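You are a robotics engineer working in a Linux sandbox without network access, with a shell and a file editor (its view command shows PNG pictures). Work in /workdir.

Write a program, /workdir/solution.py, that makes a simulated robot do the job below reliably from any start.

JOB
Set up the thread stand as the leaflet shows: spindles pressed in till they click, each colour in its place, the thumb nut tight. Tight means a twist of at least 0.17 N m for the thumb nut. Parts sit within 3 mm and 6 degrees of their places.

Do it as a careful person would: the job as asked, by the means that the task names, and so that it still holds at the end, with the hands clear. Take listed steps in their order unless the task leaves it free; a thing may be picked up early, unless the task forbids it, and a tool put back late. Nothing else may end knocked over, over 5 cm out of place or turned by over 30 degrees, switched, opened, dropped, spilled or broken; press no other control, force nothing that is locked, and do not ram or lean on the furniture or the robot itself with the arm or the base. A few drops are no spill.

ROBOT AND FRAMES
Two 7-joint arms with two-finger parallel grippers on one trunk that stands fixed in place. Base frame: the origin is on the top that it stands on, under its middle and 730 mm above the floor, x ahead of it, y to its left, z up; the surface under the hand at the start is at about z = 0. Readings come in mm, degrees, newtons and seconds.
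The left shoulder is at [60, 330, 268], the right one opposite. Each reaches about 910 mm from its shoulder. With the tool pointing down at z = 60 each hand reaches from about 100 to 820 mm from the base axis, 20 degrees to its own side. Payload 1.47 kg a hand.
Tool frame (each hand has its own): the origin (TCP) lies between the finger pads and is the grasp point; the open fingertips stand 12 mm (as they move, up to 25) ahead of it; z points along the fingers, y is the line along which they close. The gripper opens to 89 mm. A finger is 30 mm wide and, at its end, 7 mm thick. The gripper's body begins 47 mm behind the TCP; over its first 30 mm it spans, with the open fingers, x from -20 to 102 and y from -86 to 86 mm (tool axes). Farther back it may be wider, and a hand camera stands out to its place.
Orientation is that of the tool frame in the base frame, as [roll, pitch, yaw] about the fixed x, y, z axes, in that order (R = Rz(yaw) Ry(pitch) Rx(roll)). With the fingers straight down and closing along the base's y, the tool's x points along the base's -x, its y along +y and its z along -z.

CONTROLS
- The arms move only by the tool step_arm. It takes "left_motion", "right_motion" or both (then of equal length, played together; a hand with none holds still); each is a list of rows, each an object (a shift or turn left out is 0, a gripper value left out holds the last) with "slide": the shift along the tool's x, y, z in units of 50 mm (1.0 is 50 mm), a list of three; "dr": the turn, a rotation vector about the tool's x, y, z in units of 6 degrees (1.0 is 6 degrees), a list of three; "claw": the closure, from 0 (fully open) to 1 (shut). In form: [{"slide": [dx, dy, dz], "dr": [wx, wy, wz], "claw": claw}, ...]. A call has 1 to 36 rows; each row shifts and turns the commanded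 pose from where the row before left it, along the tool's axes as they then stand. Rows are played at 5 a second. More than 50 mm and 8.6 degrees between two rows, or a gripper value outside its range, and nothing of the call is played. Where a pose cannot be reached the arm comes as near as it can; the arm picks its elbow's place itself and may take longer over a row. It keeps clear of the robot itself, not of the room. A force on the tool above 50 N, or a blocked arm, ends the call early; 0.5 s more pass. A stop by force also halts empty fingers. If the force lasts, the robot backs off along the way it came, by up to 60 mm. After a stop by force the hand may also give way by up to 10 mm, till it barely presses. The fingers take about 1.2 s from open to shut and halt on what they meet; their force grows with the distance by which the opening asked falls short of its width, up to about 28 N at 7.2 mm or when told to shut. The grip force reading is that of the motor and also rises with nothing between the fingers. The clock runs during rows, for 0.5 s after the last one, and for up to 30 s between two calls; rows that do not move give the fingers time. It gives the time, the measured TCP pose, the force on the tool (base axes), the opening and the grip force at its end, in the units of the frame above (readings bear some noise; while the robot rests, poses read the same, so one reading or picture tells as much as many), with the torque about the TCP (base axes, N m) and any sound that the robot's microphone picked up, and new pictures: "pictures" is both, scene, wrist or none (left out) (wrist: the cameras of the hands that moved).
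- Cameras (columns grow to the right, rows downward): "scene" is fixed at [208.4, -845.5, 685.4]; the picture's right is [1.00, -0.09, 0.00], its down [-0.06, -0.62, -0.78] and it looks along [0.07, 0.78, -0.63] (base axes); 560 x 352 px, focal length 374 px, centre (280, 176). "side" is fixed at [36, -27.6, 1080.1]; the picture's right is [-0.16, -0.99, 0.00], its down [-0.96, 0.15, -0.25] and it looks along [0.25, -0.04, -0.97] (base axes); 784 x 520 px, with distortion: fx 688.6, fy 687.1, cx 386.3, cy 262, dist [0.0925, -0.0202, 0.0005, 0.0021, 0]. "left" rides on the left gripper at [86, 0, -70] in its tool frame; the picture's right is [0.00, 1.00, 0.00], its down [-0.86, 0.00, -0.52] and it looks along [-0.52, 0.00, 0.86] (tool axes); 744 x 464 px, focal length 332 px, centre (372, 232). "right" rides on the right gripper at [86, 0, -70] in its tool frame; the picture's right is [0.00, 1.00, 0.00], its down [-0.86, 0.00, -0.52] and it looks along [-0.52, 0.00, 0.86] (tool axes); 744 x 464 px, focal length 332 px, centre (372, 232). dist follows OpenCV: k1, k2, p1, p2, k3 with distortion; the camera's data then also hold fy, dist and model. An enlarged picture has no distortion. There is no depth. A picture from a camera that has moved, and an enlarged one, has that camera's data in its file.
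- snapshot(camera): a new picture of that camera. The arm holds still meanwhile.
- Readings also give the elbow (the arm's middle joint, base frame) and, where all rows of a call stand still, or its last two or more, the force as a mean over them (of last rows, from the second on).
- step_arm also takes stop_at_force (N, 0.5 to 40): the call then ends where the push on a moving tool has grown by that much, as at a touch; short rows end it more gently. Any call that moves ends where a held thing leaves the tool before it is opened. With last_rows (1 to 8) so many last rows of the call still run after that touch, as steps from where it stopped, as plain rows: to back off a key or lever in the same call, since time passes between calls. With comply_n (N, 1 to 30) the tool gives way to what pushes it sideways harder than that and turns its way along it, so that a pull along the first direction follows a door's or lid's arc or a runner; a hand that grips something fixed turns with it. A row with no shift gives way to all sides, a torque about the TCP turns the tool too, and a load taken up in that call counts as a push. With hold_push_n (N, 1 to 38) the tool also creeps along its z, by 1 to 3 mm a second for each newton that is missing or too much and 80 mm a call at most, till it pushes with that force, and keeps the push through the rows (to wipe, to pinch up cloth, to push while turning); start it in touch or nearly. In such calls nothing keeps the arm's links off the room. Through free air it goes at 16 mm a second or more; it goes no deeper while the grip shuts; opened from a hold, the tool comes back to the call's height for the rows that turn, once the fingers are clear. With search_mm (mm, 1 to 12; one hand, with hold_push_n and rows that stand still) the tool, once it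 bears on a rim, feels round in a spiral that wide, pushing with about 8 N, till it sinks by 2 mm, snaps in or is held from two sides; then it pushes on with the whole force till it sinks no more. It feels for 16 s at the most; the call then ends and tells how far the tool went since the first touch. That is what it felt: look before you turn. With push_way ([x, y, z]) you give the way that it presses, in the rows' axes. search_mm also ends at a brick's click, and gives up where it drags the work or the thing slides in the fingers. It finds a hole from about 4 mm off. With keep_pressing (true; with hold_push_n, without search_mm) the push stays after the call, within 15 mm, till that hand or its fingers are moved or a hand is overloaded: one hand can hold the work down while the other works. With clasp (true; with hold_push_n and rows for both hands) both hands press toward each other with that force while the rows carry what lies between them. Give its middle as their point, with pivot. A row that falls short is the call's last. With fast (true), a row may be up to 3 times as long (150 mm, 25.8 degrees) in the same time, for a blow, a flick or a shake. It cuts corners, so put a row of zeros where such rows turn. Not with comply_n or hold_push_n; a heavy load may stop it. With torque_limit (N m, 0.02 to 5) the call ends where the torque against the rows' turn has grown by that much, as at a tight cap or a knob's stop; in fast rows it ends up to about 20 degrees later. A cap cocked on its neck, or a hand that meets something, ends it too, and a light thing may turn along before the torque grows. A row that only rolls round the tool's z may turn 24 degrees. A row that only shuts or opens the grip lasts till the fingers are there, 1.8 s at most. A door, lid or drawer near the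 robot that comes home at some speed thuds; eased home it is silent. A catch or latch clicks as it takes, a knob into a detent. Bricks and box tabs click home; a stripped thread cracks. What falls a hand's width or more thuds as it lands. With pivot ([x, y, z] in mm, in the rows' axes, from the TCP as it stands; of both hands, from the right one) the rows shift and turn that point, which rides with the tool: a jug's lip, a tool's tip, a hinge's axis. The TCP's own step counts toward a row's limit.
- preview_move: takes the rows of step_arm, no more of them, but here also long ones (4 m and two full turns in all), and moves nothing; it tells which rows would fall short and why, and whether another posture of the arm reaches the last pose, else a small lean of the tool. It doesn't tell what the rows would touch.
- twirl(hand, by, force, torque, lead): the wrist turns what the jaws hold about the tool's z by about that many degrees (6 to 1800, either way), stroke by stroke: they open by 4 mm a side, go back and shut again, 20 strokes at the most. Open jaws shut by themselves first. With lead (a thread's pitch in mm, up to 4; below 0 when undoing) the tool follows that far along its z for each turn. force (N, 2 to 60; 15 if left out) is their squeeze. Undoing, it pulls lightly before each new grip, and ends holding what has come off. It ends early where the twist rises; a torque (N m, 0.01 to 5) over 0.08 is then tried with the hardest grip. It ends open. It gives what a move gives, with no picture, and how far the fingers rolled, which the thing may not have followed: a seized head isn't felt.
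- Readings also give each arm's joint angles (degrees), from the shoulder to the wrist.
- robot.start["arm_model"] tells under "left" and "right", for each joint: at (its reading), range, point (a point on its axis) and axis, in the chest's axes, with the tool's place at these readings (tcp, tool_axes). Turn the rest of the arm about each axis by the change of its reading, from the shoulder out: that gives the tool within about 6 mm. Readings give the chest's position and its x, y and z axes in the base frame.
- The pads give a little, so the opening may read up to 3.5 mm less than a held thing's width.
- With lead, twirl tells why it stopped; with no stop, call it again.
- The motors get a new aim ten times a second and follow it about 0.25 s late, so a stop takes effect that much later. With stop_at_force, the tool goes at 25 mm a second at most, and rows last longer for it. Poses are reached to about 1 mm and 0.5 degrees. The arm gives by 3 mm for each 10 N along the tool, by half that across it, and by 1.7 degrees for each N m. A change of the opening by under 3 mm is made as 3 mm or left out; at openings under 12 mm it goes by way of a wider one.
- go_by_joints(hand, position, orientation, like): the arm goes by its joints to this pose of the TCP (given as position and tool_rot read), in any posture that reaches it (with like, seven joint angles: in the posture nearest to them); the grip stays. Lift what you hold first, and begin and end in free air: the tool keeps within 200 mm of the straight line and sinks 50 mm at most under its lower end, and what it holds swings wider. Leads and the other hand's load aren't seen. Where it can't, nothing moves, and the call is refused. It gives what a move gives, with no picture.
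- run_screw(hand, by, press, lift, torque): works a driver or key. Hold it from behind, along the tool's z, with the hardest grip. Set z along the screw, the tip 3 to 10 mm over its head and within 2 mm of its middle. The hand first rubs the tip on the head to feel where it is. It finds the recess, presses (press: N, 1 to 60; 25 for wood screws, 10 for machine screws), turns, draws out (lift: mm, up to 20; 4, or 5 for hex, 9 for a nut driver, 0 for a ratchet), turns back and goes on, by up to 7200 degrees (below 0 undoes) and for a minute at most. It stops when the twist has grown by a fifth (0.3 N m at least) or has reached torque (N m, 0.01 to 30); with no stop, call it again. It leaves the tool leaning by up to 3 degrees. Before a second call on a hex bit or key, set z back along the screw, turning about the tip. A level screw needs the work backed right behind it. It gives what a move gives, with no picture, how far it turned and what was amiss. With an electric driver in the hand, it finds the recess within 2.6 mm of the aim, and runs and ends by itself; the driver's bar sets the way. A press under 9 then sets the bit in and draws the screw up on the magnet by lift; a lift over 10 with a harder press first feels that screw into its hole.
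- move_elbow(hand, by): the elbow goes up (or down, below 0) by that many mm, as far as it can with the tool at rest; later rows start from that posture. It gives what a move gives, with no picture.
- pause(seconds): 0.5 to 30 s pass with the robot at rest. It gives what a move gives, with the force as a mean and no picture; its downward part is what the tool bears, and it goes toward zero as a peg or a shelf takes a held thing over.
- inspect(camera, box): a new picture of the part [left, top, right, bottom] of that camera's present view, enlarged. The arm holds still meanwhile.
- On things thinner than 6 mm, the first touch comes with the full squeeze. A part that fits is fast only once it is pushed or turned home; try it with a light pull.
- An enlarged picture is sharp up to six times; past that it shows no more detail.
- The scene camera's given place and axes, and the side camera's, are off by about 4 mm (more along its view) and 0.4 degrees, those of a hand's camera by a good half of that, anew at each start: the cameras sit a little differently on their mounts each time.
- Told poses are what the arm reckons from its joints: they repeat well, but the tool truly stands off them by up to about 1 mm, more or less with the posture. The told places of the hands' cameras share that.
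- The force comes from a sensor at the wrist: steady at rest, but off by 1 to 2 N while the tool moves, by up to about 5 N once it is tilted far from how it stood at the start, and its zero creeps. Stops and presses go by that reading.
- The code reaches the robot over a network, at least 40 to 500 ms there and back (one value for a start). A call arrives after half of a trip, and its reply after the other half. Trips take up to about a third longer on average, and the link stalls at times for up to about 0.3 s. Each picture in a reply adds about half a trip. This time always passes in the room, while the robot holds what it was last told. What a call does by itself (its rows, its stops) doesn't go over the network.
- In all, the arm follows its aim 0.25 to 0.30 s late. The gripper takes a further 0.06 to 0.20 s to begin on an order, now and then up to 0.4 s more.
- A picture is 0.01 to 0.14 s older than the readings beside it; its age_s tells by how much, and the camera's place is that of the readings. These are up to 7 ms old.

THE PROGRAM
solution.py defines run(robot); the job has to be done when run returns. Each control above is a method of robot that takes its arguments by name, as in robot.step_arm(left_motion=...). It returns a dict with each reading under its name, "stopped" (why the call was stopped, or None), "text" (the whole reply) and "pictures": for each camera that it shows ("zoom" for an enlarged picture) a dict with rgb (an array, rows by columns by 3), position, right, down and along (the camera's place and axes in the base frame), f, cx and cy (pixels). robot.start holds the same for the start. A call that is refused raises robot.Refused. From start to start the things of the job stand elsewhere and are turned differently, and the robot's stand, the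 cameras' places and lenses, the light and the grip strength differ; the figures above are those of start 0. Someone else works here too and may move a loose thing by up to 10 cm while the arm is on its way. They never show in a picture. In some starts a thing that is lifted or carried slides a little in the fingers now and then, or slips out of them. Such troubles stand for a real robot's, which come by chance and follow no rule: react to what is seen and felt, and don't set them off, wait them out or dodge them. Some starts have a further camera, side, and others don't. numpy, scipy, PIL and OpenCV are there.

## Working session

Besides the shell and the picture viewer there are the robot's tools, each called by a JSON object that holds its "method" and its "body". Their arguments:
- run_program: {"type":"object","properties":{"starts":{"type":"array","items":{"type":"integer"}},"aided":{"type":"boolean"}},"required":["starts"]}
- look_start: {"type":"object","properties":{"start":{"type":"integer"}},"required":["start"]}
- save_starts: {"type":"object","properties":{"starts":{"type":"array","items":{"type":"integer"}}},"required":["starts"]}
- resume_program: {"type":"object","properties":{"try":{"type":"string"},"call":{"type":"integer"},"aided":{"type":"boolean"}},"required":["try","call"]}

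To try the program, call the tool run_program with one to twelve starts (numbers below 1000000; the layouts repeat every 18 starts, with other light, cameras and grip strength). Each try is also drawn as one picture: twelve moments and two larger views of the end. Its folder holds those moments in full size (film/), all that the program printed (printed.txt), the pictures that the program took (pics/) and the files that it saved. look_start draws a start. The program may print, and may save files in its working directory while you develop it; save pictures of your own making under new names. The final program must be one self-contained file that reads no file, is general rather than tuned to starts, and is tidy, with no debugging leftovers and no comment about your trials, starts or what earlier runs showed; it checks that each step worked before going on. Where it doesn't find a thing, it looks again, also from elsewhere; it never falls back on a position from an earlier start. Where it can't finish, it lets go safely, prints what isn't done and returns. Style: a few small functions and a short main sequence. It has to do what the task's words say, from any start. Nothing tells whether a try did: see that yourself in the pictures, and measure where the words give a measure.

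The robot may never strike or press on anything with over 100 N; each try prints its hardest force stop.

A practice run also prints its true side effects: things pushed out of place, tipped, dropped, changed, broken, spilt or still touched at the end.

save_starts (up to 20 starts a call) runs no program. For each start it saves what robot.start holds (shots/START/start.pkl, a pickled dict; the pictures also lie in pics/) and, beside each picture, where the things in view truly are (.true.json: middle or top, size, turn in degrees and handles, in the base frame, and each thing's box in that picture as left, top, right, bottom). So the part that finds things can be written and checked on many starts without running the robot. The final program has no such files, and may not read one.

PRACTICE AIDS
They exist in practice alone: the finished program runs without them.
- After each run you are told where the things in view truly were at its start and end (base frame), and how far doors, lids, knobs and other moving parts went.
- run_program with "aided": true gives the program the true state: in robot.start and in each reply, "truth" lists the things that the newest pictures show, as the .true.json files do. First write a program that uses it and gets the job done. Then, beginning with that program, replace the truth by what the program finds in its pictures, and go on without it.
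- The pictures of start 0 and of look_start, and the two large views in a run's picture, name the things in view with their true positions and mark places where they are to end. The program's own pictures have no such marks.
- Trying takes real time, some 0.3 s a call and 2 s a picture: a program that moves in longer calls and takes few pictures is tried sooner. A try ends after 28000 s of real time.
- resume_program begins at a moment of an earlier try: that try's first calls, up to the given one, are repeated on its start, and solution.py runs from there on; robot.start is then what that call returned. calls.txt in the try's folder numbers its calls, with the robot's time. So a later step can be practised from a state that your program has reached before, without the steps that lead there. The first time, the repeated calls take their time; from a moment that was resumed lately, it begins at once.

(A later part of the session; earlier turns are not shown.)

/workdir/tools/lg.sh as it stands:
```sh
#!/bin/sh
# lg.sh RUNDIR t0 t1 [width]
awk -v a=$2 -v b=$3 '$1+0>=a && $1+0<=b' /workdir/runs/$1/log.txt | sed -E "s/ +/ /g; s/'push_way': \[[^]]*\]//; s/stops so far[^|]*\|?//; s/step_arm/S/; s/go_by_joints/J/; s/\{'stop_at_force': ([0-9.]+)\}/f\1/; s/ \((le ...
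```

```bash
cd /workdir && cat src/60_room.py
```

```text
# ------------------------------------------------------------------ keeping clear

TRAVEL_GAP = 12.0
LIFT = 45.0


class Room:
    """What the arms have to keep clear of: the things on the table, the walls and each other."""

    def __init__(self, hands, things):
        self.hands, self.things = hands, things
        self.fixtures = [(TABLE, np.eye(4)), (TRUNK, np.eye(4))]
        self.fixtures += [(COLUMN, shift(*hand.chain.shoulder[:2])) for hand in hands]
        self.limits = np.array([max(hand.pose[0, 3] for hand in hands) + 160, hands[0].chain.shoulder[1] + 145])

    def other(self, hand):
        return self.hands[hand is self.hands[0]]

    def update(self, thing, pose):
        """Notes a thing's pose, and that of the parts which are stuck in it."""
        for part in self.things:
            if part.base is thing:
                self.update(part, pose @ inverse(thing.pose) @ part.pose)
        thing.pose, thing.hint = pose, None

    def floor(self, points):
        """The height of the table, the boards or the stand under the points, leaving out what is near an edge."""
        heights = np.zeros(len(points))
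        for thing in self.things:
            if thing.pose is not None and thing.kind in (STANDS, RACKS, TRAYS):
                flat = apply(inverse(thing.pose), points) * (X + Y)
                for solid in thing.shape.solids:
                    over = (flat @ solid.normals[:-2].T - solid.offsets[:-2]).max(1) < -3
                    heights[over] = PLATE_TOP if solid is STAND.solids[0] else solid.most[2]
        return heights

    def obstacles(self, but=()):
        held = [hand.load for hand in self.hands]
        return [(thing.shape, thing.pose) for thing in self.things
                if thing.pose is not None and thing not in held and thing not in but]

    def gap(self, shape, pose, but=()):
        return min(gap_between(shape, pose, *other) for other in self.fixtures + self.obstacles(but))

    def is_clear(self, shape, pose, gap, but=()):
        near_first = sorted(self.fixtures + self.obstacles(but), key=lambda other: norm((other[1] - pose)[:2, 3]))
        return all(gap_between(shape, pose, *other) > gap for other in near_first)

    def hidden_share(self, points, eye, but):
        """The share of the points that other parts hide from the eye."""
        hidden = np.zeros(len(points), bool)
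        for thing in self.things:
            if thing.pose is not None and thing.host and thing is not but:
                hidden |= thing.shape.hides(apply(inverse(thing.pose), eye), apply(inverse(thing.pose), points))
        return hidden.mean()

    def arm_gap(self, hand, joints, parked=False):
        """How near an arm's links come to anything, and its gripper to the walls and the other arm."""
        other = self.other(hand)
        other_joints = other.park_joints if parked else other.joints
        (centres, radii), (other_centres, other_radii) = hand.chain.balls(joints), other.chain.balls(other_joints)
        tool, other_tool = hand.chain.forward(joints)[2], other.chain.forward(other_joints)[2]
        gripper = hand_shape(OPEN)
        obstacles = self.fixtures[:2] + self.obstacles() + [(gripper, other_tool)]
        reach = np.vstack([centres + radii[:, None], apply(tool, gripper.corners)])[:, :2].max(0)
        return min((self.limits - reach).min(),
                   (norm(centres[:, None] - other_centres) - radii[:, None] - other_radii).min(),
                   gripper.gap_to(apply(inverse(tool), other_centres), other_radii),
                   gripper.gap_to(apply(inverse(tool), centres[:2]), radii[:2]),
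                   gap_between(gripper, tool, gripper, other_tool),
                   *[shape.gap_to(apply(inverse(pose), centres), radii) for shape, pose in obstacles])

    def posture(self, hand, *poses, like=0.0, parked=False):
        """Joint angles for the first pose, in a posture that reaches all the poses and keeps clear; or None."""
        for swivel in sorted(SWIVELS, key=lambda angle: abs(angle - like)):
            postures = []
            for pose in poses:
                joints = hand.chain.solve(pose, swivel)
                if joints is None or self.arm_gap(hand, joints, parked) < TRAVEL_GAP:
                    break
                postures.append(joints)
            else:
                if np.ptp(postures, axis=0).max() < 60:
                    return postures[0]
        return None

    def gap_at(self, hand, joints):
        tool = hand.chain.forward(joints)[2]
        load = self.gap(hand.load.shape, tool @ hand.load_pose) if hand.load else FAR
        return min(load, self.gap(hand_shape(round(hand.opening)), tool), self.arm_gap(hand, joints))

    def sweep_is_clear(self, hand, start, end, gap, lag):
        """Whether a move by joints keeps the gap or, within lag steps of a tight start or end, gets no tighter."""
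        length = norm((hand.chain.forward(end)[2] - hand.chain.forward(start)[2])[:3, 3])
        count = int(max(length / 15, np.abs(end - start).max() / 8)) + 2
        first, last = self.gap_at(hand, start), self.gap_at(hand, end)
        return all(self.gap_at(hand, start + (end - start) * k / count)
                   >= min(gap, first + 2 * max(k - lag, -1), last + 2 * max(count - k - lag, -1))
                   for k in range(1, count))

    def routes(self, hand, pose, joints):
        """Lists of (pose, joints) that lead to a goal, ever higher above the table."""
        def raised(tool, like, height):
            tool = nudged(tool, Z * (height - tool[2, 3]))
            return tool, self.posture(hand, tool, like=like[2])

        goal = (pose, joints)
        yield [goal]
        for height in max(pose[2, 3], hand.pose[2, 3]) + np.array([5, 45, 90, 150, 220]):
            up, over = raised(hand.pose, hand.joints, height), raised(pose, joints, height)
            middle = raised(hand.park, np.zeros(3), height)
            for route in ([up], [over], [up, over], [middle], [up, middle], [middle, over], [up, middle, over]):
                if all(stop is not None and self.gap_at(hand, stop) >= TRAVEL_GAP for _, stop in route):
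                    yield route + [goal]

    def travel(self, hand, pose, joints=None):
        """Takes a hand through free air to a pose."""
        joints = self.posture(hand, pose) if joints is None else joints
        if joints is None:
            raise NoWay(f'the {hand.name} hand cannot reach {pose[:3, 3].round()}')
        for gap, lag in ((TRAVEL_GAP, 2), (3, 2), (3, 9)):
            for route in self.routes(hand, pose, joints):
                stops = [hand.joints] + [stop for _, stop in route]
                if all(self.sweep_is_clear(hand, a, b, gap, lag) for a, b in zip(stops, stops[1:])):
                    for stop in route:
                        hand.swing_to(*stop)
                    return
        raise NoWay(f'the {hand.name} hand has no free way to {pose[:3, 3].round()}')

    def lift(self, hand):
        """Lifts a load that has just been gripped: straight up where there is room, else back along the fingers."""
        stops = [nudged(hand.aim, up * Z) for up in np.linspace(LIFT, 5, 5)]
        roomy = all(self.is_clear(hand_shape(round(hand.opening)), stop, 0) for stop in stops)
        upright = roomy and self.posture(hand, *stops, like=hand.joints[2]) is not None
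        hand.slide(LIFT * (Z if upright else -hand.aim[:3, 2]), pace=8)

    def choose_park(self, hand):
        """Moves a hand's waiting place as far outward as the walls allow."""
        about = shift(*hand.chain.shoulder)
        for angle in (35, 25, 15, 8):
            pose = about @ turn(angle * np.sign(about[1, 3]) * Z) @ inverse(about) @ nudged(hand.park, 50 * Z)
            joints = self.posture(hand, pose)
            if joints is not None:
                hand.park, hand.park_joints = pose, joints
                return

    def park(self, hand):
        if norm((hand.pose - hand.park)[:3, 3]) > 5:
            self.travel(hand, hand.park)

    def hand_for(self, point):
        """The hand that gets to a point best; the other one gets out of its way."""
        hand = min(self.hands, key=lambda hand: 2 * norm(hand.chain.shoulder - point) + norm(hand.pose[:3, 3] - point))
        self.park(self.other(hand))
        return hand
```

```bash
cd /workdir && cat src/90_job.py && cat /tmp/a.py; cat tools/offline.py tools/resume.py; cat dev/stop1.py dev/skipdone.py
```

```text
# ------------------------------------------------------------------ the job

TRIES = 20
CLICK_FORCES = (14, 27, 40)
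NUT_TORQUE = 0.23  # N m, with a margin over the 0.17 that counts as tight
# How far a load may be from where it was gripped: if it has stayed put, has tipped, or has slid along the pads.
IN_HAND = ((1, 0.8, 1.5, 0.5, 1, 0.3), (3, 0.8, 4, 0.5, 8, 0.3), (3, 0.8, 12, 2, 8, 0.3))


def is_in_place(part):
    """Whether a part is in its place; a rod may still have to be pressed home."""
    offset, slack = part.offset, part.kind.entry - 4 if part.is_rod else 3
    twist = tilt_of(offset) if part.kind.turns == ROUND else norm(turn_of(offset))
    return norm(offset[:2, 3]) < 3 and abs(offset[2, 3]) < slack and twist < 6


def measure_load(hand, picture):
    """Finds how the load truly sits in the fingers."""
    part, tool = hand.load, picture.camera @ inverse(hand.mount)
    for _ in range(3):
        guess = tool @ hand.load_pose
        fits = [fit_edges([picture], part.shape, guess, spread, tool @ shift(z=15)) for spread in IN_HAND]
        pose, agreement = best((pose, agreement - 0.07 * rank) for rank, (pose, agreement) in enumerate(fits))
        hand.load_pose = inverse(tool) @ pose
        if agreement > 0.65:
            break
    part.pose = hand.pose @ hand.load_pose


def lower(hand, height, pace, force):
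    """Lowers the load to a height over its place. Tells whether it got there without meeting anything."""
    part = hand.load
    return part.height < height or not hand.slide((height - part.height) * part.place[:3, 2], pace, stop_at_force=force)


def find_mouth(hand, depth):
    """Feels the load's way onto or into its host, to that depth at least."""
    part, entry = hand.load, hand.load.kind.entry
    hand.slide(apply(part.place, (entry + 3) * Z) - (part.pose - hand.pose + hand.aim)[:3, 3], pace=3, stop_at_force=4)
    if not any(lower(hand, entry - 7, 1, force) or part.height < entry - depth for force in (3.5, 6, 6)):
        hand.play([{}] * 2, hold_push_n=4, search_mm=3, push_way=(-Z @ hand.aim[:3, :3]).tolist())
    if part.height > entry - depth:
        hand.slide((entry + HOVER - part.height) * Z, pace=5)
        raise Setback(f'the {part.name} did not slide home')


def insert(hand):
    """Slides the load down to its seat, or as far as the fingertips allow."""
    find_mouth(hand, 4.5)
    if lower(hand, 12, pace=4, force=6) or lower(hand, 12, pace=3, force=6):
        lower(hand, max(6 - hand.grip.fingertips, -5), pace=1, force=4)


def screw_on(hand):
    """Sets the nut on its stud and turns it; if it binds early, it is started anew. Tells whether it got tight."""
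    find_mouth(hand, 2)
    start, turned = hand.pose, 0
    for _ in range(8):
        rolled, tight = hand.twirl(1800, torque=NUT_TORQUE)
        turned += rolled
        sunk = min(turned / 360 * THREAD_PITCH, THREAD_LENGTH)
        if tight and sunk > THREAD_LENGTH / 2:
            return True
        if tight:
            hand.twirl(-max(turned, 10))
            turned = sunk = 0
        hand.slide((start - hand.aim)[:3, 3] - sunk * Z, pace=2, stop_at_force=4)
    return False


class Job:
    """The steps of the job."""

    def __init__(self, robot):
        self.link = Link(robot)
        self.hands = [Hand(self.link, 'left'), Hand(self.link, 'right')]
        self.stand, self.leaflet = Thing('stand', STANDS, 'green'), Thing('leaflet', LEAFLETS, 'green')
        self.boards = [Thing('rack', RACKS, 'wood'), Thing('tray', TRAYS, 'wood')]
        self.parts = parts_in_order(self.stand)
        self.bar = next(part for part in self.parts if part.kind is BARS)
        self.room = Room(self.hands, [self.leaflet, self.stand, *self.boards, *self.parts])
        self.finder, self.planner = Finder(self.room), None

    def persist(self, step, thing):
        """Repeats a step with a thing until it tells that it is done. Before each try, what is lost is sought."""
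        self.planner = Planner(self.room, thing)
        for _ in range(TRIES):
            try:
                for other in self.room.things:
                    if other.hint is not None:
                        self.finder.seek(other)
                if step(thing):
                    return
            except Setback as setback:
                print(f'Trying again: {setback}.')
        raise GiveUp(f'the {thing.name} is not right after {TRIES} tries')

    def survey(self):
        """Finds all the things, and the walls behind the leaflet and beside the rack."""
        room, rack = self.room, self.boards[0]
        for hand in self.hands[::-1]:
            hand.slide(max((hand.park - hand.pose)[2, 3], 0) * Z)
            room.park(hand)
            hand.grey = table_grey(hand.look().rgb)
        self.find_large_things()
        room.limits = np.array([self.leaflet.pose[0, 3] + 195, max(room.limits[1], rack.pose[1, 3] + 285)])
        for rod, at in zip((part for part in self.parts if part.is_rod), (*RACK_SPINDLES, RACK_MAST)):
            rod.pose, rod.base = rack.pose @ shift(*at, BOARD_TOP), rack
        for hand in self.hands:
            room.choose_park(hand)
        for board in self.boards:
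            self.persist(self.find_parts, board)

    def find_large_things(self):
        """Looks around from the hands' waiting places for the leaflet, the stand and the boards."""
        for yaw, (hand, board) in product((0, 30, -30), list(zip(self.hands, self.boards))[::-1]):
            for pitch, centre, things in ((35, 550 * X, [self.leaflet]),
                                          (0, 330 * X + 0.6 * hand.park[1, 3] * Y, [self.stand, board])):
                if any(thing.lost for thing in things):
                    hand.glide(nudged(hand.park, rotation_vector=yaw * Z) @ turn(pitch * Y))
                    self.finder.scan(hand, centre, 250, things)
        for thing in (self.leaflet, self.stand, *self.boards):
            if thing.lost:
                raise GiveUp(f'the {thing.name} is nowhere to be seen')

    def find_parts(self, board):
        """Calibrates the camera on a board's side and finds the parts around it; those it misses are sought later."""
        hand = self.hands[self.boards.index(board)]
        kinds = (HOLDERS, NUTS) if board.kind is RACKS else (BOBBINS, CONES, BARS)
        parts = [part for part in self.parts[::-1] if part.kind in kinds and part.lost]
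        self.finder.calibrate(hand, self.stand)
        for side, pitch, distance in ((0, 12, 420), (70, 0, 330), (-70, 0, 330)):
            if any(part.lost for part in parts) and self.finder.view(hand, board.middle, side, pitch, distance):
                if not self.finder.confirm(hand, board, board.pose) and side == 0:
                    raise board.doubt('is not where it was')
                self.finder.scan(hand, board.middle, 190, parts)
        for part in parts:
            part.hint = board.pose if part.lost else None
        return True

    def approach(self, stance):
        self.planner.tried.append(stance)
        self.room.park(self.room.other(stance.hand))
        self.room.travel(stance.hand, stance.path[0], stance.joints)

    def reach(self, stance):
        """Looks at a part once more, and puts the open fingers around it."""
        part, hand, grip = stance.part, stance.hand, stance.grip
        hand.set_opening(grip.width + PLAY)
        self.approach(stance)
        self.finder.check_others(hand, but=part)
        if not self.finder.confirm(hand, part, stance.pose):
            raise part.doubt('is not where it was')
        tool, back = part.pose @ grip.tool, standoff(part, grip)
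        hand.glide(tool @ shift(z=15 - back))
        if not hand.feel_to(tool):
            hand.glide(tool @ shift(z=-back))
            raise part.doubt('could not be reached')

    def take(self, stance):
        part, hand, grip = stance.part, stance.hand, stance.grip
        self.reach(stance)
        hand.set_opening(0)
        if abs(hand.opening - grip.width) > 4.5:
            hand.set_opening(max(hand.opening, grip.width) + PLAY)
            hand.glide(part.pose @ grip.tool @ shift(z=-standoff(part, grip)))
            raise part.doubt('is not between the fingers')
        hand.load, hand.load_pose, hand.load_home, part.base = part, inverse(hand.pose) @ part.pose, part.pose, None
        hand.load_pose[1, 3], self.link.clicked = 0, False
        self.room.lift(hand)

    def measure_hosts(self, hand, close):
        """Finds where the stand, and the mast if the load goes on that, truly are."""
        for host in dict.fromkeys((self.stand, hand.load.host)):
            pictures = [close, self.finder.look(hand, host.corners, at=host)]
            close.screens = pictures[1].screens
            spread = (2, 2, 0.5, 0.1, 0.1, 1) if host is self.stand else (0.5, 0.5, 0.3, 0.5, 0.5, 1)
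            pose, agreement = fit_edges(pictures, host.shape, host.pose, spread, host.pose)
            if agreement > 0.45:
                self.room.update(host, pose)
            elif host is self.stand:
                raise host.doubt('is not where it was')

    def hover(self, hand, stance):
        """Holds the load in line with its place, as a picture of both shows them."""
        def tool_over(height):
            return part.place @ shift(z=part.kind.entry + height) @ inverse(hand.load_pose)

        part = hand.load
        hand.load_pose = hand.load_pose @ inverse(stance.pose) @ part.place
        planned = tool_over(HOVER)
        self.approach(stance)
        if part.kind.peek:
            hand.slide(part.place[:3, :2] @ part.kind.peek)
        mouth = apply(part.place, grid(22, 22) + part.kind.entry * Z)
        close = self.finder.look(hand, np.vstack([part.corners, mouth]), 5, at=part)
        measure_load(hand, close)
        self.measure_hosts(hand, close)
        if norm((tool_over(HOVER) - planned)[:3, 3]) > 4 or norm(turn_of(inverse(planned) @ tool_over(HOVER))) > 4:
            raise Setback(f'the {part.name} has shifted in the fingers')
        hand.glide(tool_over(9), pace=5)

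    def let_go(self, hand, height):
        """Opens the fingers, lifts them clear of the part and of its host, and looks whether the part has stayed."""
        up = max(height + HOVER, standoff(hand.load, hand.grip))
        part = hand.release()
        hand.slide(up * Z, pace=12)
        if not self.finder.confirm(hand, part, part.pose, part.hint):
            raise part.doubt('is not where it was left')

    def put_down(self, hand):
        """Leaves the load on a free spot or, failing that, where it came from."""
        part = hand.load
        for goals in (*self.planner.rest_stops(part), part.kind.alike(hand.load_home)):
            stance = self.planner.stance(hand, part, hand.grip, goals, REST_ENTRY)
            if stance:
                self.approach(stance)
                hand.glide(stance.path[-1], pace=2, stop_at_force=4)
                hand.load_home = part.righted
                return self.let_go(hand, 0)
        raise GiveUp(f'there is no room to put the {part.name} down')

    def put_straight_down(self, hand):
        hand.slide(-hand.load.corners[:, 2].min() * Z, pace=3, stop_at_force=4)
        self.let_go(hand, 0)

    def leave(self, hand):
        """Puts the load in its place or, where this grip does not allow that, down for another grip."""
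        part, kind, grip = hand.load, hand.load.kind, hand.grip
        wanted = part is self.planner.wanted and kind.can_be_fitted(hand, grip)
        stance = wanted and self.planner.stance(hand, part, grip, kind.alike(part.place), kind.entry)
        if not stance:
            return self.put_down(hand)
        self.hover(hand, stance)
        if kind is NUTS:
            part.done = screw_on(hand)
            hand.load_pose = inverse(hand.pose) @ part.place
        else:
            insert(hand)
        self.let_go(hand, kind.entry)

    def press_home(self, rod):
        """Presses on a rod's top with shut fingers: a spindle till it clicks, the mast till it stands on the bottom."""
        press = Grip(shift(*2 * rod.shape.middle + tip_reach(0) * Z) @ DOWN, 0)
        hands = sorted(self.hands, key=lambda hand: norm(hand.pose[:3, 3] - rod.middle))
        stances = (self.planner.stance(hand, rod, press, rod.kind.alike(rod.pose), 0) for hand in hands)
        stance = next(filter(None, stances), None)
        if not stance:
            raise GiveUp(f'no hand can press the {rod.name} home')
        hand = stance.hand
        hand.set_opening(0)
        self.approach(stance)
        for force in CLICK_FORCES if rod.kind is SPINDLES else (5,):
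            touched = hand.slide(-(HOVER + rod.kind.entry) * Z, pace=1.5, stop_at_force=force)
            height = (hand.pose - rod.place @ press.tool)[2, 3]
            if self.link.clicked or not touched:
                break
        hand.slide((HOVER + rod.kind.entry - height) * Z)
        if abs(height) > 2.5:
            raise rod.doubt('is not at its depth')

    def fit(self, part):
        """Brings a part a step nearer to its place. Tells whether it is there."""
        if not (part.done or any(hand.load for hand in self.hands) or is_in_place(part)):
            stance = self.planner.next_take(part)
            if not stance:
                self.planner.tried.clear()
                raise part.doubt('is out of reach')
            self.take(stance)
        for hand in self.hands:
            if hand.load:
                self.leave(hand)
        if is_in_place(part):
            if part.kind is NUTS and not part.done:
                raise GiveUp(f'the {part.name} does not get tight')
            if part.is_rod:
                self.press_home(part)
            part.pose, part.base, part.done = part.place, part.host, True
        return part.done

    def square_up(self, bar):
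        """Tells whether the bar is square to the stand. If the nut has dragged it round, turns it most of that back."""
        hand, dragged = self.room.hand_for(bar.middle), bar.pose @ turn(-5 * Z)
        if not (self.finder.view(hand, bar.middle) and self.finder.confirm(hand, bar, bar.pose, dragged)):
            raise bar.doubt('is not where it was')
        twist = turn_of(inverse(self.stand.pose) @ bar.pose)[2]
        if abs(twist) > 3:
            self.pinch(bar, bar.pose @ turn(-0.75 * twist * Z))
        return abs(twist) <= 3

    def pinch(self, part, pose):
        """Shuts the flat pads on a part as if it were in that pose, which turns it so, and opens them again."""
        stance = self.planner.any_move(part)
        if not stance:
            raise GiveUp(f'no hand can set the {part.name} straight')
        hand, tool, wide = stance.hand, pose @ stance.grip.tool, stance.grip.width + 2 * PLAY
        hand.set_opening(wide)
        self.approach(stance)
        hand.glide(tool @ shift(z=-30))
        if hand.feel_to(tool):
            hand.set_opening(0)
            hand.set_opening(wide)
        hand.glide(tool @ shift(z=-30))

    def withdraw(self):
        """Puts down what is still held and takes the hands clear."""
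        for hand, step in product(self.hands, (self.put_down, self.put_down, self.put_straight_down)):
            with suppress(Setback, GiveUp):
                if hand.load:
                    step(hand)
        for hand in self.hands * 2:
            with suppress(Setback):
                self.room.park(hand)


def run(robot):
    job = Job(robot)
    try:
        job.survey()
        for part in job.parts:
            job.persist(job.fit, part)
        job.persist(job.square_up, job.bar)
        print('The thread stand is set up.')
    except (Setback, GiveUp) as reason:
        missing = ', '.join(part.name for part in job.parts if not part.done)
        print(f'Giving up: {reason}. Not fitted: {missing or "nothing"}.')
    job.withdraw()
exec(open('/workdir/tools/offline.py').read())
job=offline('025_start95',423.4)
hand=job.hands[0];room=job.room;part=hand.load
job.planner=Planner(room,part)
print(pp(hand.pose),hand.joints,pp(part.pose),room.limits)
def why(j):
    tool=hand.chain.forward(j)[2]
    g=[(round(gap_between(hand_shape(round(hand.opening)),tool,t.shape,t.pose),1),'hand',t.name) for t in room.things if t is not part]
    g+=[(round(gap_between(part.shape,tool@hand.load_pose,t.shape,t.pose),1),'load',t.name) for t in room.things if t is not part]
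    return tool[:3,3],sorted(g)[:1],round(room.arm_gap(hand,j),1)
for up in (0,10,20,40,60,80,100,150,200):
    j=room.posture(hand,nudged(hand.pose,up*Z),like=hand.joints[2]);print(up,j,j is not None and why(j))
print(why(hand.joints))
exec(open('/workdir/tools/pics.py').read());exec(open('/workdir/dev/restore.py').read())
class FakeRobot:
    class Refused(Exception): pass
    def __init__(s,run,start): s.run,s.start=run,start
    def snapshot(s,camera): return {'text':'','pictures':{camera:shot_of(f'/workdir/runs/{s.run}/pics/000_{camera}.png')}}
def offline(run,t):
    D=pickle.load(open(f'/workdir/runs/{run}/states.pkl','rb'))
    st=min(D['states'],key=lambda s:abs(s['time']-t))
    job=Job(FakeRobot(run,D['start']));_restore(job,st);job.link.readings=st['readings'];return job
import sys,pickle,base64,os
run,t=sys.argv[1],float(sys.argv[2])
D=pickle.load(open(f'/workdir/runs/{run}/states.pkl','rb'))
st=min(D['states'],key=lambda s:abs(s['time']-t))
calls=[l.split() for l in open(f'/workdir/runs/{run}/calls.txt')]
c=min((c for c in calls if c[3] not in('inspect','snapshot')),key=lambda c:abs(float(c[1])-st['time']))
open('/workdir/dev/_resume.py','w').write(open('/workdir/dev/restore.py').read()+f'''
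import base64 as _b64
_RS,_R0=_pk.loads(_b64.b64decode({base64.b64encode(pickle.dumps((st,D["start"]["arm_model"])))!r}))
Job.survey=lambda s:_restore(s,_RS)
@_wrap(None,'run')
def _(f,robot):
    robot.start.setdefault('arm_model',_R0);f(robot)
''')
os.system('/workdir/build.sh dev/debug.py dev/_resume.py '+' '.join(sys.argv[3:]))
print('resume',run,'call',c,st['tag'],st['time'])

@_wrap(Job,'see_to')
def _(f,s,part,step):
    if not part.done: f(s,part,step);raise GiveUp('test over')

@_wrap(Job,'see_to')
def _(f,s,part,step):
    if not part.done or step!=s.advance: f(s,part,step)
@_wrap(Finder,'confirm')
def _(f,s,hand,thing,*a):
    r=f(s,hand,thing,*a)
    if thing.kind in (BARS,NUTS): _log('TRUTH',[(t['name'],t['centre'],t['yaw']) for t in _TR if t['name'].split()[-1] in('base','mast','bar','nut')])
    return r
```

```bash
cd /workdir && cat src/50_hand.py src/80_planner.py
```

```text
# ------------------------------------------------------------------ moving and looking

SWIVELS = (0, 30, -30, 55, -55, 75, -75)  # angles of the third joint, which swings the elbow aside
OPEN = 89


class Setback(Exception):
    """A step did not go as planned; look again and start it anew."""


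class NoWay(Setback):
    """An arm cannot get to a pose."""


class GiveUp(Exception):
    """The job cannot be finished."""


class Link:
    """The robot and its newest readings."""

    def __init__(self, robot):
        self.robot, self.readings, self.still, self.clicked = robot, robot.start, True, False

    def call(self, control, **arguments):
        try:
            reply = getattr(self.robot, control)(**arguments)
        except self.robot.Refused as refusal:
            raise NoWay(f'{control} was refused: {refusal}') from None
        if 'time' in reply:
            self.readings, self.still = reply, control == 'pause'
        self.clicked |= bool(re.search('heard:.*(snap|click)', reply['text']))
        return reply

    def settle(self):
        if not self.still:
            self.call('pause', seconds=0.5)


class Hand:
    """One arm with its gripper and camera."""

    def __init__(self, link, name):
        self.link, self.name = link, name
        start = link.robot.start
        chest = shift(*start['chest position'])
        chest[:3, :3] = np.array(start['chest axes']).T
        self.chain = Chain(start['arm_model'][name], chest)
        shot = link.call('snapshot', camera=name)['pictures'][name]
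        self.lens = Picture(shot, np.eye(4))
        self.told_mount = inverse(self.pose) @ camera_pose(shot)
        self.mount = self.told_mount
        self.park = shift(self.chain.shoulder[0] + 300, self.chain.shoulder[1], 330) @ tool_turn(0, 12)
        self.park_joints = self.chain.solve(self.park, 0)
        self.grey, self.load, self.load_pose, self.load_home = None, None, None, None
        self.aim = self.pose

    def read(self, reading):
        return np.array(self.link.readings[f'{self.name}_{reading}'])

    @property
    def pose(self):
        pose = shift(*self.read('position'))
        pose[:3, :3] = Rotation.from_euler('xyz', self.read('tool_rot'), degrees=True).as_matrix()
        return pose

    @property
    def joints(self):
        return self.read('joint angles')

    @property
    def opening(self):
        return float(self.read('opening'))

    @property
    def grip(self):
        return Grip(inverse(self.load_pose), round(self.opening))

    def sees(self, point):
        """Whether a point in the tool's frame is in the camera's view."""
        return self.lens.shows(apply(inverse(self.mount), point))

    def command(self, control, goal=None, **arguments):
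        """Runs a control and keeps track of the commanded pose and the load. Tells why it stopped early, or None."""
        stopped = self.link.call(control, **arguments)['stopped']
        arrived = goal is not None and not stopped and norm((self.pose - goal)[:3, 3]) < 3
        self.aim = goal if arrived else self.pose
        if self.load:
            self.load.pose = self.pose @ self.load_pose
            if self.opening < 3 or 'left the tool' in (stopped or ''):
                self.lose_load()
        return stopped

    def unload(self):
        """Stops tracking the load. Over its place or where it came from, it is likely to slide down there."""
        part, self.load = self.load, None
        part.hint = part.pose
        for haunt in (self.load_home, part.place):
            if norm((apply(haunt, part.shape.middle) - apply(part.hint, part.shape.middle))[:2]) < 10:
                part.pose = haunt
        return part

    def release(self):
        """Opens the fingers a little; if they catch on something, a bit higher up. Gives the part that they held."""
        opening = self.opening + PLAY
        for _ in range(4):
            self.set_opening(opening)
            if self.opening > opening - 3:
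                return self.unload()
            self.slide(1.5 * Z)
        raise Setback('the fingers do not open')

    def lose_load(self):
        part = self.unload()
        self.set_opening(np.ptp(part.shape.solids[0].corners[:, 1]) + PLAY)
        self.slide(70 * Z, stop_at_force=10)
        raise part.doubt('slipped out of the fingers')

    def play(self, rows, goal=None, **options):
        return self.command('step_arm', goal, **{f'{self.name}_motion': rows}, **options)

    def set_opening(self, opening):
        if abs(opening - self.opening) > 2:
            self.play([{'claw': float(np.clip(1 - opening / OPEN, 0, 1))}], self.aim)

    def glide(self, goal, pace=25.0, **options):
        """Moves in a straight line, by about pace mm a row. Tells why it stopped early, or None."""
        step = inverse(self.aim) @ goal
        count = int(np.clip(np.ceil(max(norm(step[:3, 3]) / pace, norm(turn_of(step)) / 5)), 1, 36))
        rotation = turn_of(step) / count
        rows = [{'slide': (turn(-k * rotation)[:3, :3] @ step[:3, 3] / count / 50).tolist(),
                 'dr': (rotation / 6).tolist()} for k in range(count)]
        return self.play(rows, goal, **options)

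    def slide(self, move, pace=25.0, **options):
        return self.glide(nudged(self.aim, move), pace, **options)

    def feel_to(self, pose):
        """Moves gently to a pose's position. Tells whether it came near enough."""
        for _ in range(2):
            touched = self.slide((pose - self.aim)[:3, 3], pace=4, stop_at_force=5)
            if norm((self.pose - pose)[:3, 3]) < 3:
                if touched:
                    self.slide(-1.5 * pose[:3, 2])
                return True
        return False

    def twirl(self, by, **options):
        """Turns the load on its thread. Gives how far the fingers rolled, and whether they met the torque."""
        reply = self.link.call('twirl', hand=self.name, by=by, lead=float(np.sign(by)) * THREAD_PITCH, **options)
        self.aim = self.pose
        if self.opening < 12:
            self.lose_load()
        return reply.get('fingers rolled', 0), 'rose to the torque' in (reply['stopped'] or '')

    def swing_to(self, pose, joints):
        """Goes to a pose by the joints; a wide swing is made in two halves."""
        if np.abs(joints - self.joints).max() > 135:
            halfway = (joints + self.joints) / 2
            self.swing_to(self.chain.forward(halfway)[2], halfway)
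        angles = Rotation.from_matrix(pose[:3, :3]).as_euler('xyz', degrees=True)
        stopped = self.command('go_by_joints', pose, hand=self.name, position=pose[:3, 3].tolist(),
                               orientation=angles.tolist(), like=joints.tolist())
        if stopped:
            raise Setback(stopped)

    def look(self, points=None, border=8.0, screens=()):
        """A picture, enlarged so that it just holds the points with a border (mm) around them."""
        self.link.settle()
        box = None if points is None else self.box_around(points, border)
        if box is None:
            shot = self.link.call('snapshot', camera=self.name)['pictures'][self.name]
        else:
            shot = self.link.call('inspect', camera=self.name, box=box)['pictures']['zoom']
        tool = camera_pose(shot) @ inverse(self.told_mount)
        return Picture(shot, tool @ self.mount, self.grey, [(finger_shape(round(self.opening)), tool), *screens])

    def box_around(self, points, border):
        local = apply(inverse(self.pose @ self.mount), np.atleast_2d(points))
        pixels, size = self.lens.project(local), self.lens.size
        low, high = np.clip(pixels.min(0), 0, size), np.clip(pixels.max(0), 0, size)
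        share = max(((high - low + 2 * border * self.lens.scale(local.mean(0))) / size).max(), 1 / 6)
        if share > 0.9:
            return None
        corner = np.clip((low + high - share * size) / 2, 0, (1 - share) * size)
        return [round(float(value)) for value in (*corner, *(corner + share * size))]


# ------------------------------------------------------------------ choosing a grip

ROOMY, TIGHT = 6.0, 0.8  # the gap around the fingers that is sought, and the least that will do
REST_ENTRY = 24.0  # the height from which a part is lowered when it is put down for another grip
REPEAT_COSTS = np.array([0, 1, 6, np.inf])


@dataclass
class Stance:
    """A way to take or leave a part: the part's pose, the tool's path to it, the joints at its start, and a cost."""
    part: Thing
    hand: Hand
    grip: Grip
    pose: np.ndarray
    path: list
    joints: np.ndarray
    cost: float


def standoff(part, grip):
    """How far the tool stands back from a grip when its fingers are well clear of the part."""
    points = apply(inverse(grip.tool), part.shape.feelers)
    return 50 - points[np.abs(points[:, 0]) < 40, 2].min()


def slant_costs(hand, tools):
    """A cost for each tool pose that grows as it leans and as the wrist is twisted."""
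    outward, facing = unit((tools[:, :3, 3] - hand.chain.shoulder) * (X + Y)), unit(np.cross(Z, tools[:, :3, 1]))
    lean, twist = np.degrees(np.arccos(np.clip([-tools[:, 2, 2], (outward * facing).sum(1)], -1, 1)))
    return np.where(lean < 100, 0.025 * lean + 0.005 * twist, np.inf)


class Planner:
    """Chooses the hand, the grip and the arm's posture for the moves that bring one part to its place."""

    def __init__(self, room, wanted):
        self.room, self.wanted = room, wanted
        self.tried = []

    def repeat_costs(self, hand, tools):
        """A cost for each tool pose that grows with how often one like it has been tried."""
        counts = np.zeros(len(tools), int)
        for stance in self.tried:
            change = tools - stance.pose @ stance.grip.tool
            counts += (stance.hand is hand) & (norm(change[:, :3, 3]) < 15) & (norm(change[:, :3, :3]).max(1) < 0.3)
        return REPEAT_COSTS[np.minimum(counts, 3)]

    def stance(self, hand, part, grip, poses, height=None, budget=100.0, but=()):
        """The handiest of the poses for taking a part or, given a height to come down from, for leaving it; or None."""
        room, shape, but, choice = self.room, hand_shape(grip.width, grip.width + PLAY), [part, *but], None
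        tools = poses @ grip.tool
        costs = slant_costs(hand, tools) + self.repeat_costs(hand, tools)
        costs[(tools[:, 2, :3] @ shape.corners.T).min(1) + tools[:, 2, 3] < TIGHT] = np.inf
        costs[norm((tools[:, :3, 3] - room.other(hand).chain.shoulder)[:, :2]) < 130] = np.inf
        for cost, pose, tool in sorted(zip(costs, poses, tools), key=lambda option: option[0]):
            if cost >= budget:
                break
            if not (hand.chain.may_reach(tool) and room.is_clear(shape, tool, TIGHT, but)):
                continue
            if height is None:
                path = [tool @ shift(z=-back) for back in np.linspace(standoff(part, grip), 5, 4)]
            else:
                top = max(height + HOVER, standoff(part, grip))
                path = [nudged(tool, up * Z) for up in (height + HOVER, *np.linspace(top, 5, 5))]
            gap = min(ROOMY, *[room.gap(shape, stop, but) for stop in path])
            hidden = room.hidden_share(apply(pose, some(part.shape.feelers, 40)), (path[0] @ hand.mount)[:3, 3], part)
            cost += 8 / max(gap, 0.01) - 8 / ROOMY + 4 * hidden
            joints = room.posture(hand, path[0], tool, parked=True) if cost < budget and gap > TIGHT else None
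            if joints is not None:
                choice, budget = Stance(part, hand, grip, pose, path + [tool], joints, cost), cost - 0.3
        return choice

    def move(self, part, grips, goals, height, but):
        """The handiest stance for taking a part so that it can be left at one of the goals; or None."""
        starts, options = part.kind.alike(part.pose), []
        for hand, grip in product(self.room.hands, grips):
            fixed = grip.cost + 0.003 * abs(part.middle[1] - hand.chain.shoulder[1])
            least_costs = [slant_costs(hand, poses @ grip.tool).min() for poses in (starts, goals)]
            options.append((fixed, *least_costs, hand, grip))
        choice, budget = None, 100.0
        for fixed, least_take, least_leave, hand, grip in sorted(options, key=lambda option: sum(option[:3])):
            if fixed + least_take + least_leave >= budget:
                break
            take = self.stance(hand, part, grip, starts, None, budget - fixed - least_leave, but)
            leave = take and self.stance(hand, part, grip, goals, height, budget - fixed - take.cost, but)
            if leave:
                choice, budget = replace(take, path=take.path + leave.path), fixed + take.cost + leave.cost - 0.5
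        return choice

    def free_spots(self, part):
        """A few level, bare spots near a part that a hand pointing down can reach, out of the wanted part's way."""
        room, spots = self.room, []
        radius = min(part.shape.corners[:, 0].max() if part.kind.topples else part.shape.radius, 50)
        ring = Shape(drum(1, 60, radius + 22, count=12), spacing=10)
        for spot in sorted(grid(660, 30), key=lambda spot: norm(spot - part.middle)):
            handy = min(norm((spot - hand.chain.shoulder)[:2]) for hand in room.hands) > 230
            inside = (spot[:2] > (120, room.limits[1] - 1090)).all() and (spot[:2] < room.limits - (150, 110)).all()
            aside = part is self.wanted or norm(spot - [self.wanted.middle, self.wanted.place[:3, 3]]).min() > 200
            if handy and inside and aside and len(spots) < 4 and all(norm(spot - other) > 80 for other in spots):
                floor = room.floor(ring.feelers + spot)
                spot = spot + floor[0] * Z
                if np.ptp(floor) == 0 and spot[2] <= BOARD_TOP and room.is_clear(ring, shift(*spot), 0, [part]):
                    spots.append(spot)
        return spots

    def rest_stops(self, part):
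        """Sets of poses in which to put a part down for a better grip: standing if it can, else lying."""
        kind, spots = part.kind, self.free_spots(part)
        for tilts in ((0, kind.topples, -kind.topples), (90, -90))[not kind.topples:]:
            poses = [kind.resting(turn(yaw * Z) @ turn(tilt * Y), spot)
                     for spot, tilt, yaw in product(spots, tilts, range(0, 360, 30))]
            poses = [pose for pose in poses if self.room.is_clear(part.shape, nudged(pose, 11 * Z), 10, [part])]
            if poses:
                yield np.array(poses)

    def any_move(self, part, but=()):
        """How to take a part so that it can go to its place, if it is the wanted one, else to a rest stop; or None."""
        kind = part.kind
        fitting = [grip for grip in kind.grips if part is self.wanted and kind.can_be_fitted(self.room.hands[0], grip)]
        take = self.move(part, fitting, kind.alike(part.place), kind.entry, but)
        for goals in () if take else self.rest_stops(part):
            take = take or self.move(part, kind.grips, goals, REST_ENTRY, but)
        return take

    def next_take(self, part, waiting=()):
        """How to take a part or, where others are in the way of that, one of those; or None."""
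        loose = [thing for thing in self.room.things if thing.host and not thing.base and thing not in (part, *waiting)]
        take = self.any_move(part)
        ideal = None if take else self.any_move(part, but=loose)
        for other in loose if ideal else ():
            gripper = hand_shape(ideal.grip.width + PLAY)
            if not take and min(gap_between(gripper, stop, other.shape, other.pose) for stop in ideal.path) < ROOMY:
                take = self.next_take(other, (part, *waiting))
        return take
```

```bash
cd /workdir && python /tmp/a.py; tools/lg.sh 025_start95 395 430 200
```

```text
[456.5 171.5  91. ] t159.6 y-19 [ 18.1  17.5   0.9 116.7   5.9  65.5  -2.7] [441.4 172.1  50.2] t20.7 y-20 [672.9 486.1]
0 [ 19.   17.5   0.  116.8   6.3  65.5  -2.9] (array([456.4, 171.6,  91. ]), [(np.float64(6.7), 'hand', 'leaflet')], 30.0)
10 [ 18.9  16.5   0.  116.3   6.2  67.   -2.8] (array([456.4, 171.5, 101. ]), [(np.float64(5.1), 'hand', 'leaflet')], 30.0)
20 [ 18.9  15.5   0.  115.8   6.1  68.4  -2.6] (array([456.5, 171.5, 111. ]), [(np.float64(3.4), 'hand', 'leaflet')], 30.0)
40 [ 18.9  13.8   0.  114.6   6.   71.4  -2.3] (array([456.5, 171.5, 131. ]), [(np.float64(1.0), 'hand', 'leaflet')], 30.0)
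60 [ 18.8  12.2   0.  113.2   5.9  74.3  -2. ] (array([456.5, 171.5, 151. ]), [(np.float64(2.7), 'hand', 'leaflet')], 30.0)
80 [ 18.8  10.8   0.  111.5   5.8  77.4  -1.8] (array([456.5, 171.5, 171. ]), [(np.float64(10.2), 'hand', 'leaflet')], 30.0)
100 [ 18.7   9.6   0.  109.7   5.7  80.4  -1.5] (array([456.5, 171.5, 191. ]), [(np.float64(17.3), 'hand', 'leaflet')], 30.0)
150 [ 18.6   7.5   0.  104.1   5.6  88.1  -0.8] (array([456.4, 171.6, 240.8]), [(30.0, 'hand', 'blue bobbin')], 30.0)
200 [18.5  6.7  0.  96.9  5.6 96.1 -0.2] (array([456.4, 171.5, 291. ]), [(30.0, 'hand', 'blue bobbin')], 30.0)
(array([457. , 171.8,  91.2]), [(np.float64(6.8), 'hand', 'leaflet')], 30.0)
 396.4 S left 1 [379.8 -50.6 171.1] F [ 0.2 0. -0.3] T [-0.01, 0.03, 0.01] o 0.00 
 397.5 J left 0 [380.2 -50.9 161.4] F [0.1 0.1 0. ] T [-0.03, 0.03, 0.01] o 0.00 [ 50. 9. 0. 117. 0. 53. -4.] 
 401.7 S left 19 f14 [381.5 -52.4 145.2] F [ 0.6 -0.5 1.1] T [-0.02, 0.06, 0.02] o 0.00 heard: snap | stopped in row 17: FORCE
 402.9 S left 2 [380.3 -51.9 173.6] F [ 0.3 0. -0.3] T [0.0, 0.07, 0.02] o 0.00 
 402.9 PLAN left cone holder place [442.9 171.6 5.8] t19.9 y91 0.3s left pitch 0 [ 0. -0. 42.8] w 29 costs 0.53 0.52 [ 19. 20. 0. 114. 6. 65. -3.]
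 405.2 S left 1 [380.3 -51.9 173.1] F [0.3 0. 0. ] T [0.0, 0.06, 0.02] o 36.80 
 409.6 J left 0 [357.8 371.6 263. ] F [ 0.2 -0.1 0. ] T [0.0, 0.04, 0.02] o 36.80 [ -8. -47. 0. 152. 0. 62. 0.] 
 412.8 J left 0 [471.3 170. 85. ] F [ 0.5 -0.3 -0.1] T [0.05, 0.07, 0.0] o 36.80 [ 19. 20. 0. 114. 6. 65. -3.] 
 414.1 fit 103 confirm HOLDER ag 0.95 [443. 171. 6.5] t20.3 y-20 moved [ 0.2 -0.4 0.6] turned [-0.4 0.4 0.4] 0.3s
 414.1 confirm left cone holder True [442.2 171.2 5.8] t20.3 y-20 err [ 0.1 -1. -0.3] tilt 20
 417.2 S left 1 [465.4 171. 70.6] F [ 0.4 -0.3 -0.1] T [0.05, 0.06, 0.01] o 36.80 
 419.6 S left 7 f5 [457. 171.1 46.4] F [ 0.5 -0.3 0.1] T [0.05, 0.06, 0.01] o 36.80 
 421.3 S left 1 [457.2 171.1 46.6] F [ 0.6 -0.3 0.1] T [0.07, 0.07, 0.01] o 27.50 
 423.4 S left 6 [456.5 171.5 91. ] F [ 0.5 -0.5 -0.3] T [0.08, 0.07, 0.01] o 27.50 
 423.4 PRINT Trying again: the left hand has no free way to [232. -31. 180.].
 423.4 PRINT Trying again: the left hand has no free way to [232. -31. 180.].
 423.4 PRINT Trying again: the left hand has no free way to [232. -31. 180.].
 423.4 PRINT Trying again: the left hand has no free way to [232. -31. 180.].
 423.4 PRINT Trying again: the left hand has no free way to [232. -31. 180.].
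 423.4 PRINT Trying again: the left hand has no free way to [232. -31. 180.].
 423.4 PRINT Trying again: the left hand has no free way to [232. -31. 180.].
 423.4 PRINT Trying again: the left hand has no free way to [232. -31. 180.].
 423.4 PRINT Trying again: the left hand has no free way to [232. -32. 180.].
 423.4 PRINT Trying again: the left hand has no free way to [232. -31. 180.].
 423.4 PRINT Trying again: the left hand has no free way to [232. -31. 180.].
 423.4 PRINT Trying again: the left hand has no free way to [232. -32. 180.].
 423.4 PRINT Trying again: the left hand has no free way to [232. -31. 180.].
 423.4 PRINT Trying again: the left hand has no free way to [232. -31. 180.].
 423.4 PRINT Trying again: the left hand has no free way to [232. -32. 180.].
 423.4 PRINT Trying again: the left hand has no free way to [232. -31. 180.].
 423.4 PRINT Trying again: the left hand has no free way to [232. -31. 180.].
 423.4 PRINT Trying again: the left hand has no free way to [232. -31. 180.].
 423.4 PRINT Trying again: the left hand has no free way to [232. -31. 180.].
 423.4 PRINT Trying again: the left hand has no free way to [232. -31. 180.].
 423.4 PRINT Giving up: the left cone holder is not right after 20 tries. Not fitted: left cone holder, middle cone holder, right cone holder, red cone, yellow cone, blue cone, mast, guide bar, thumb 
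```

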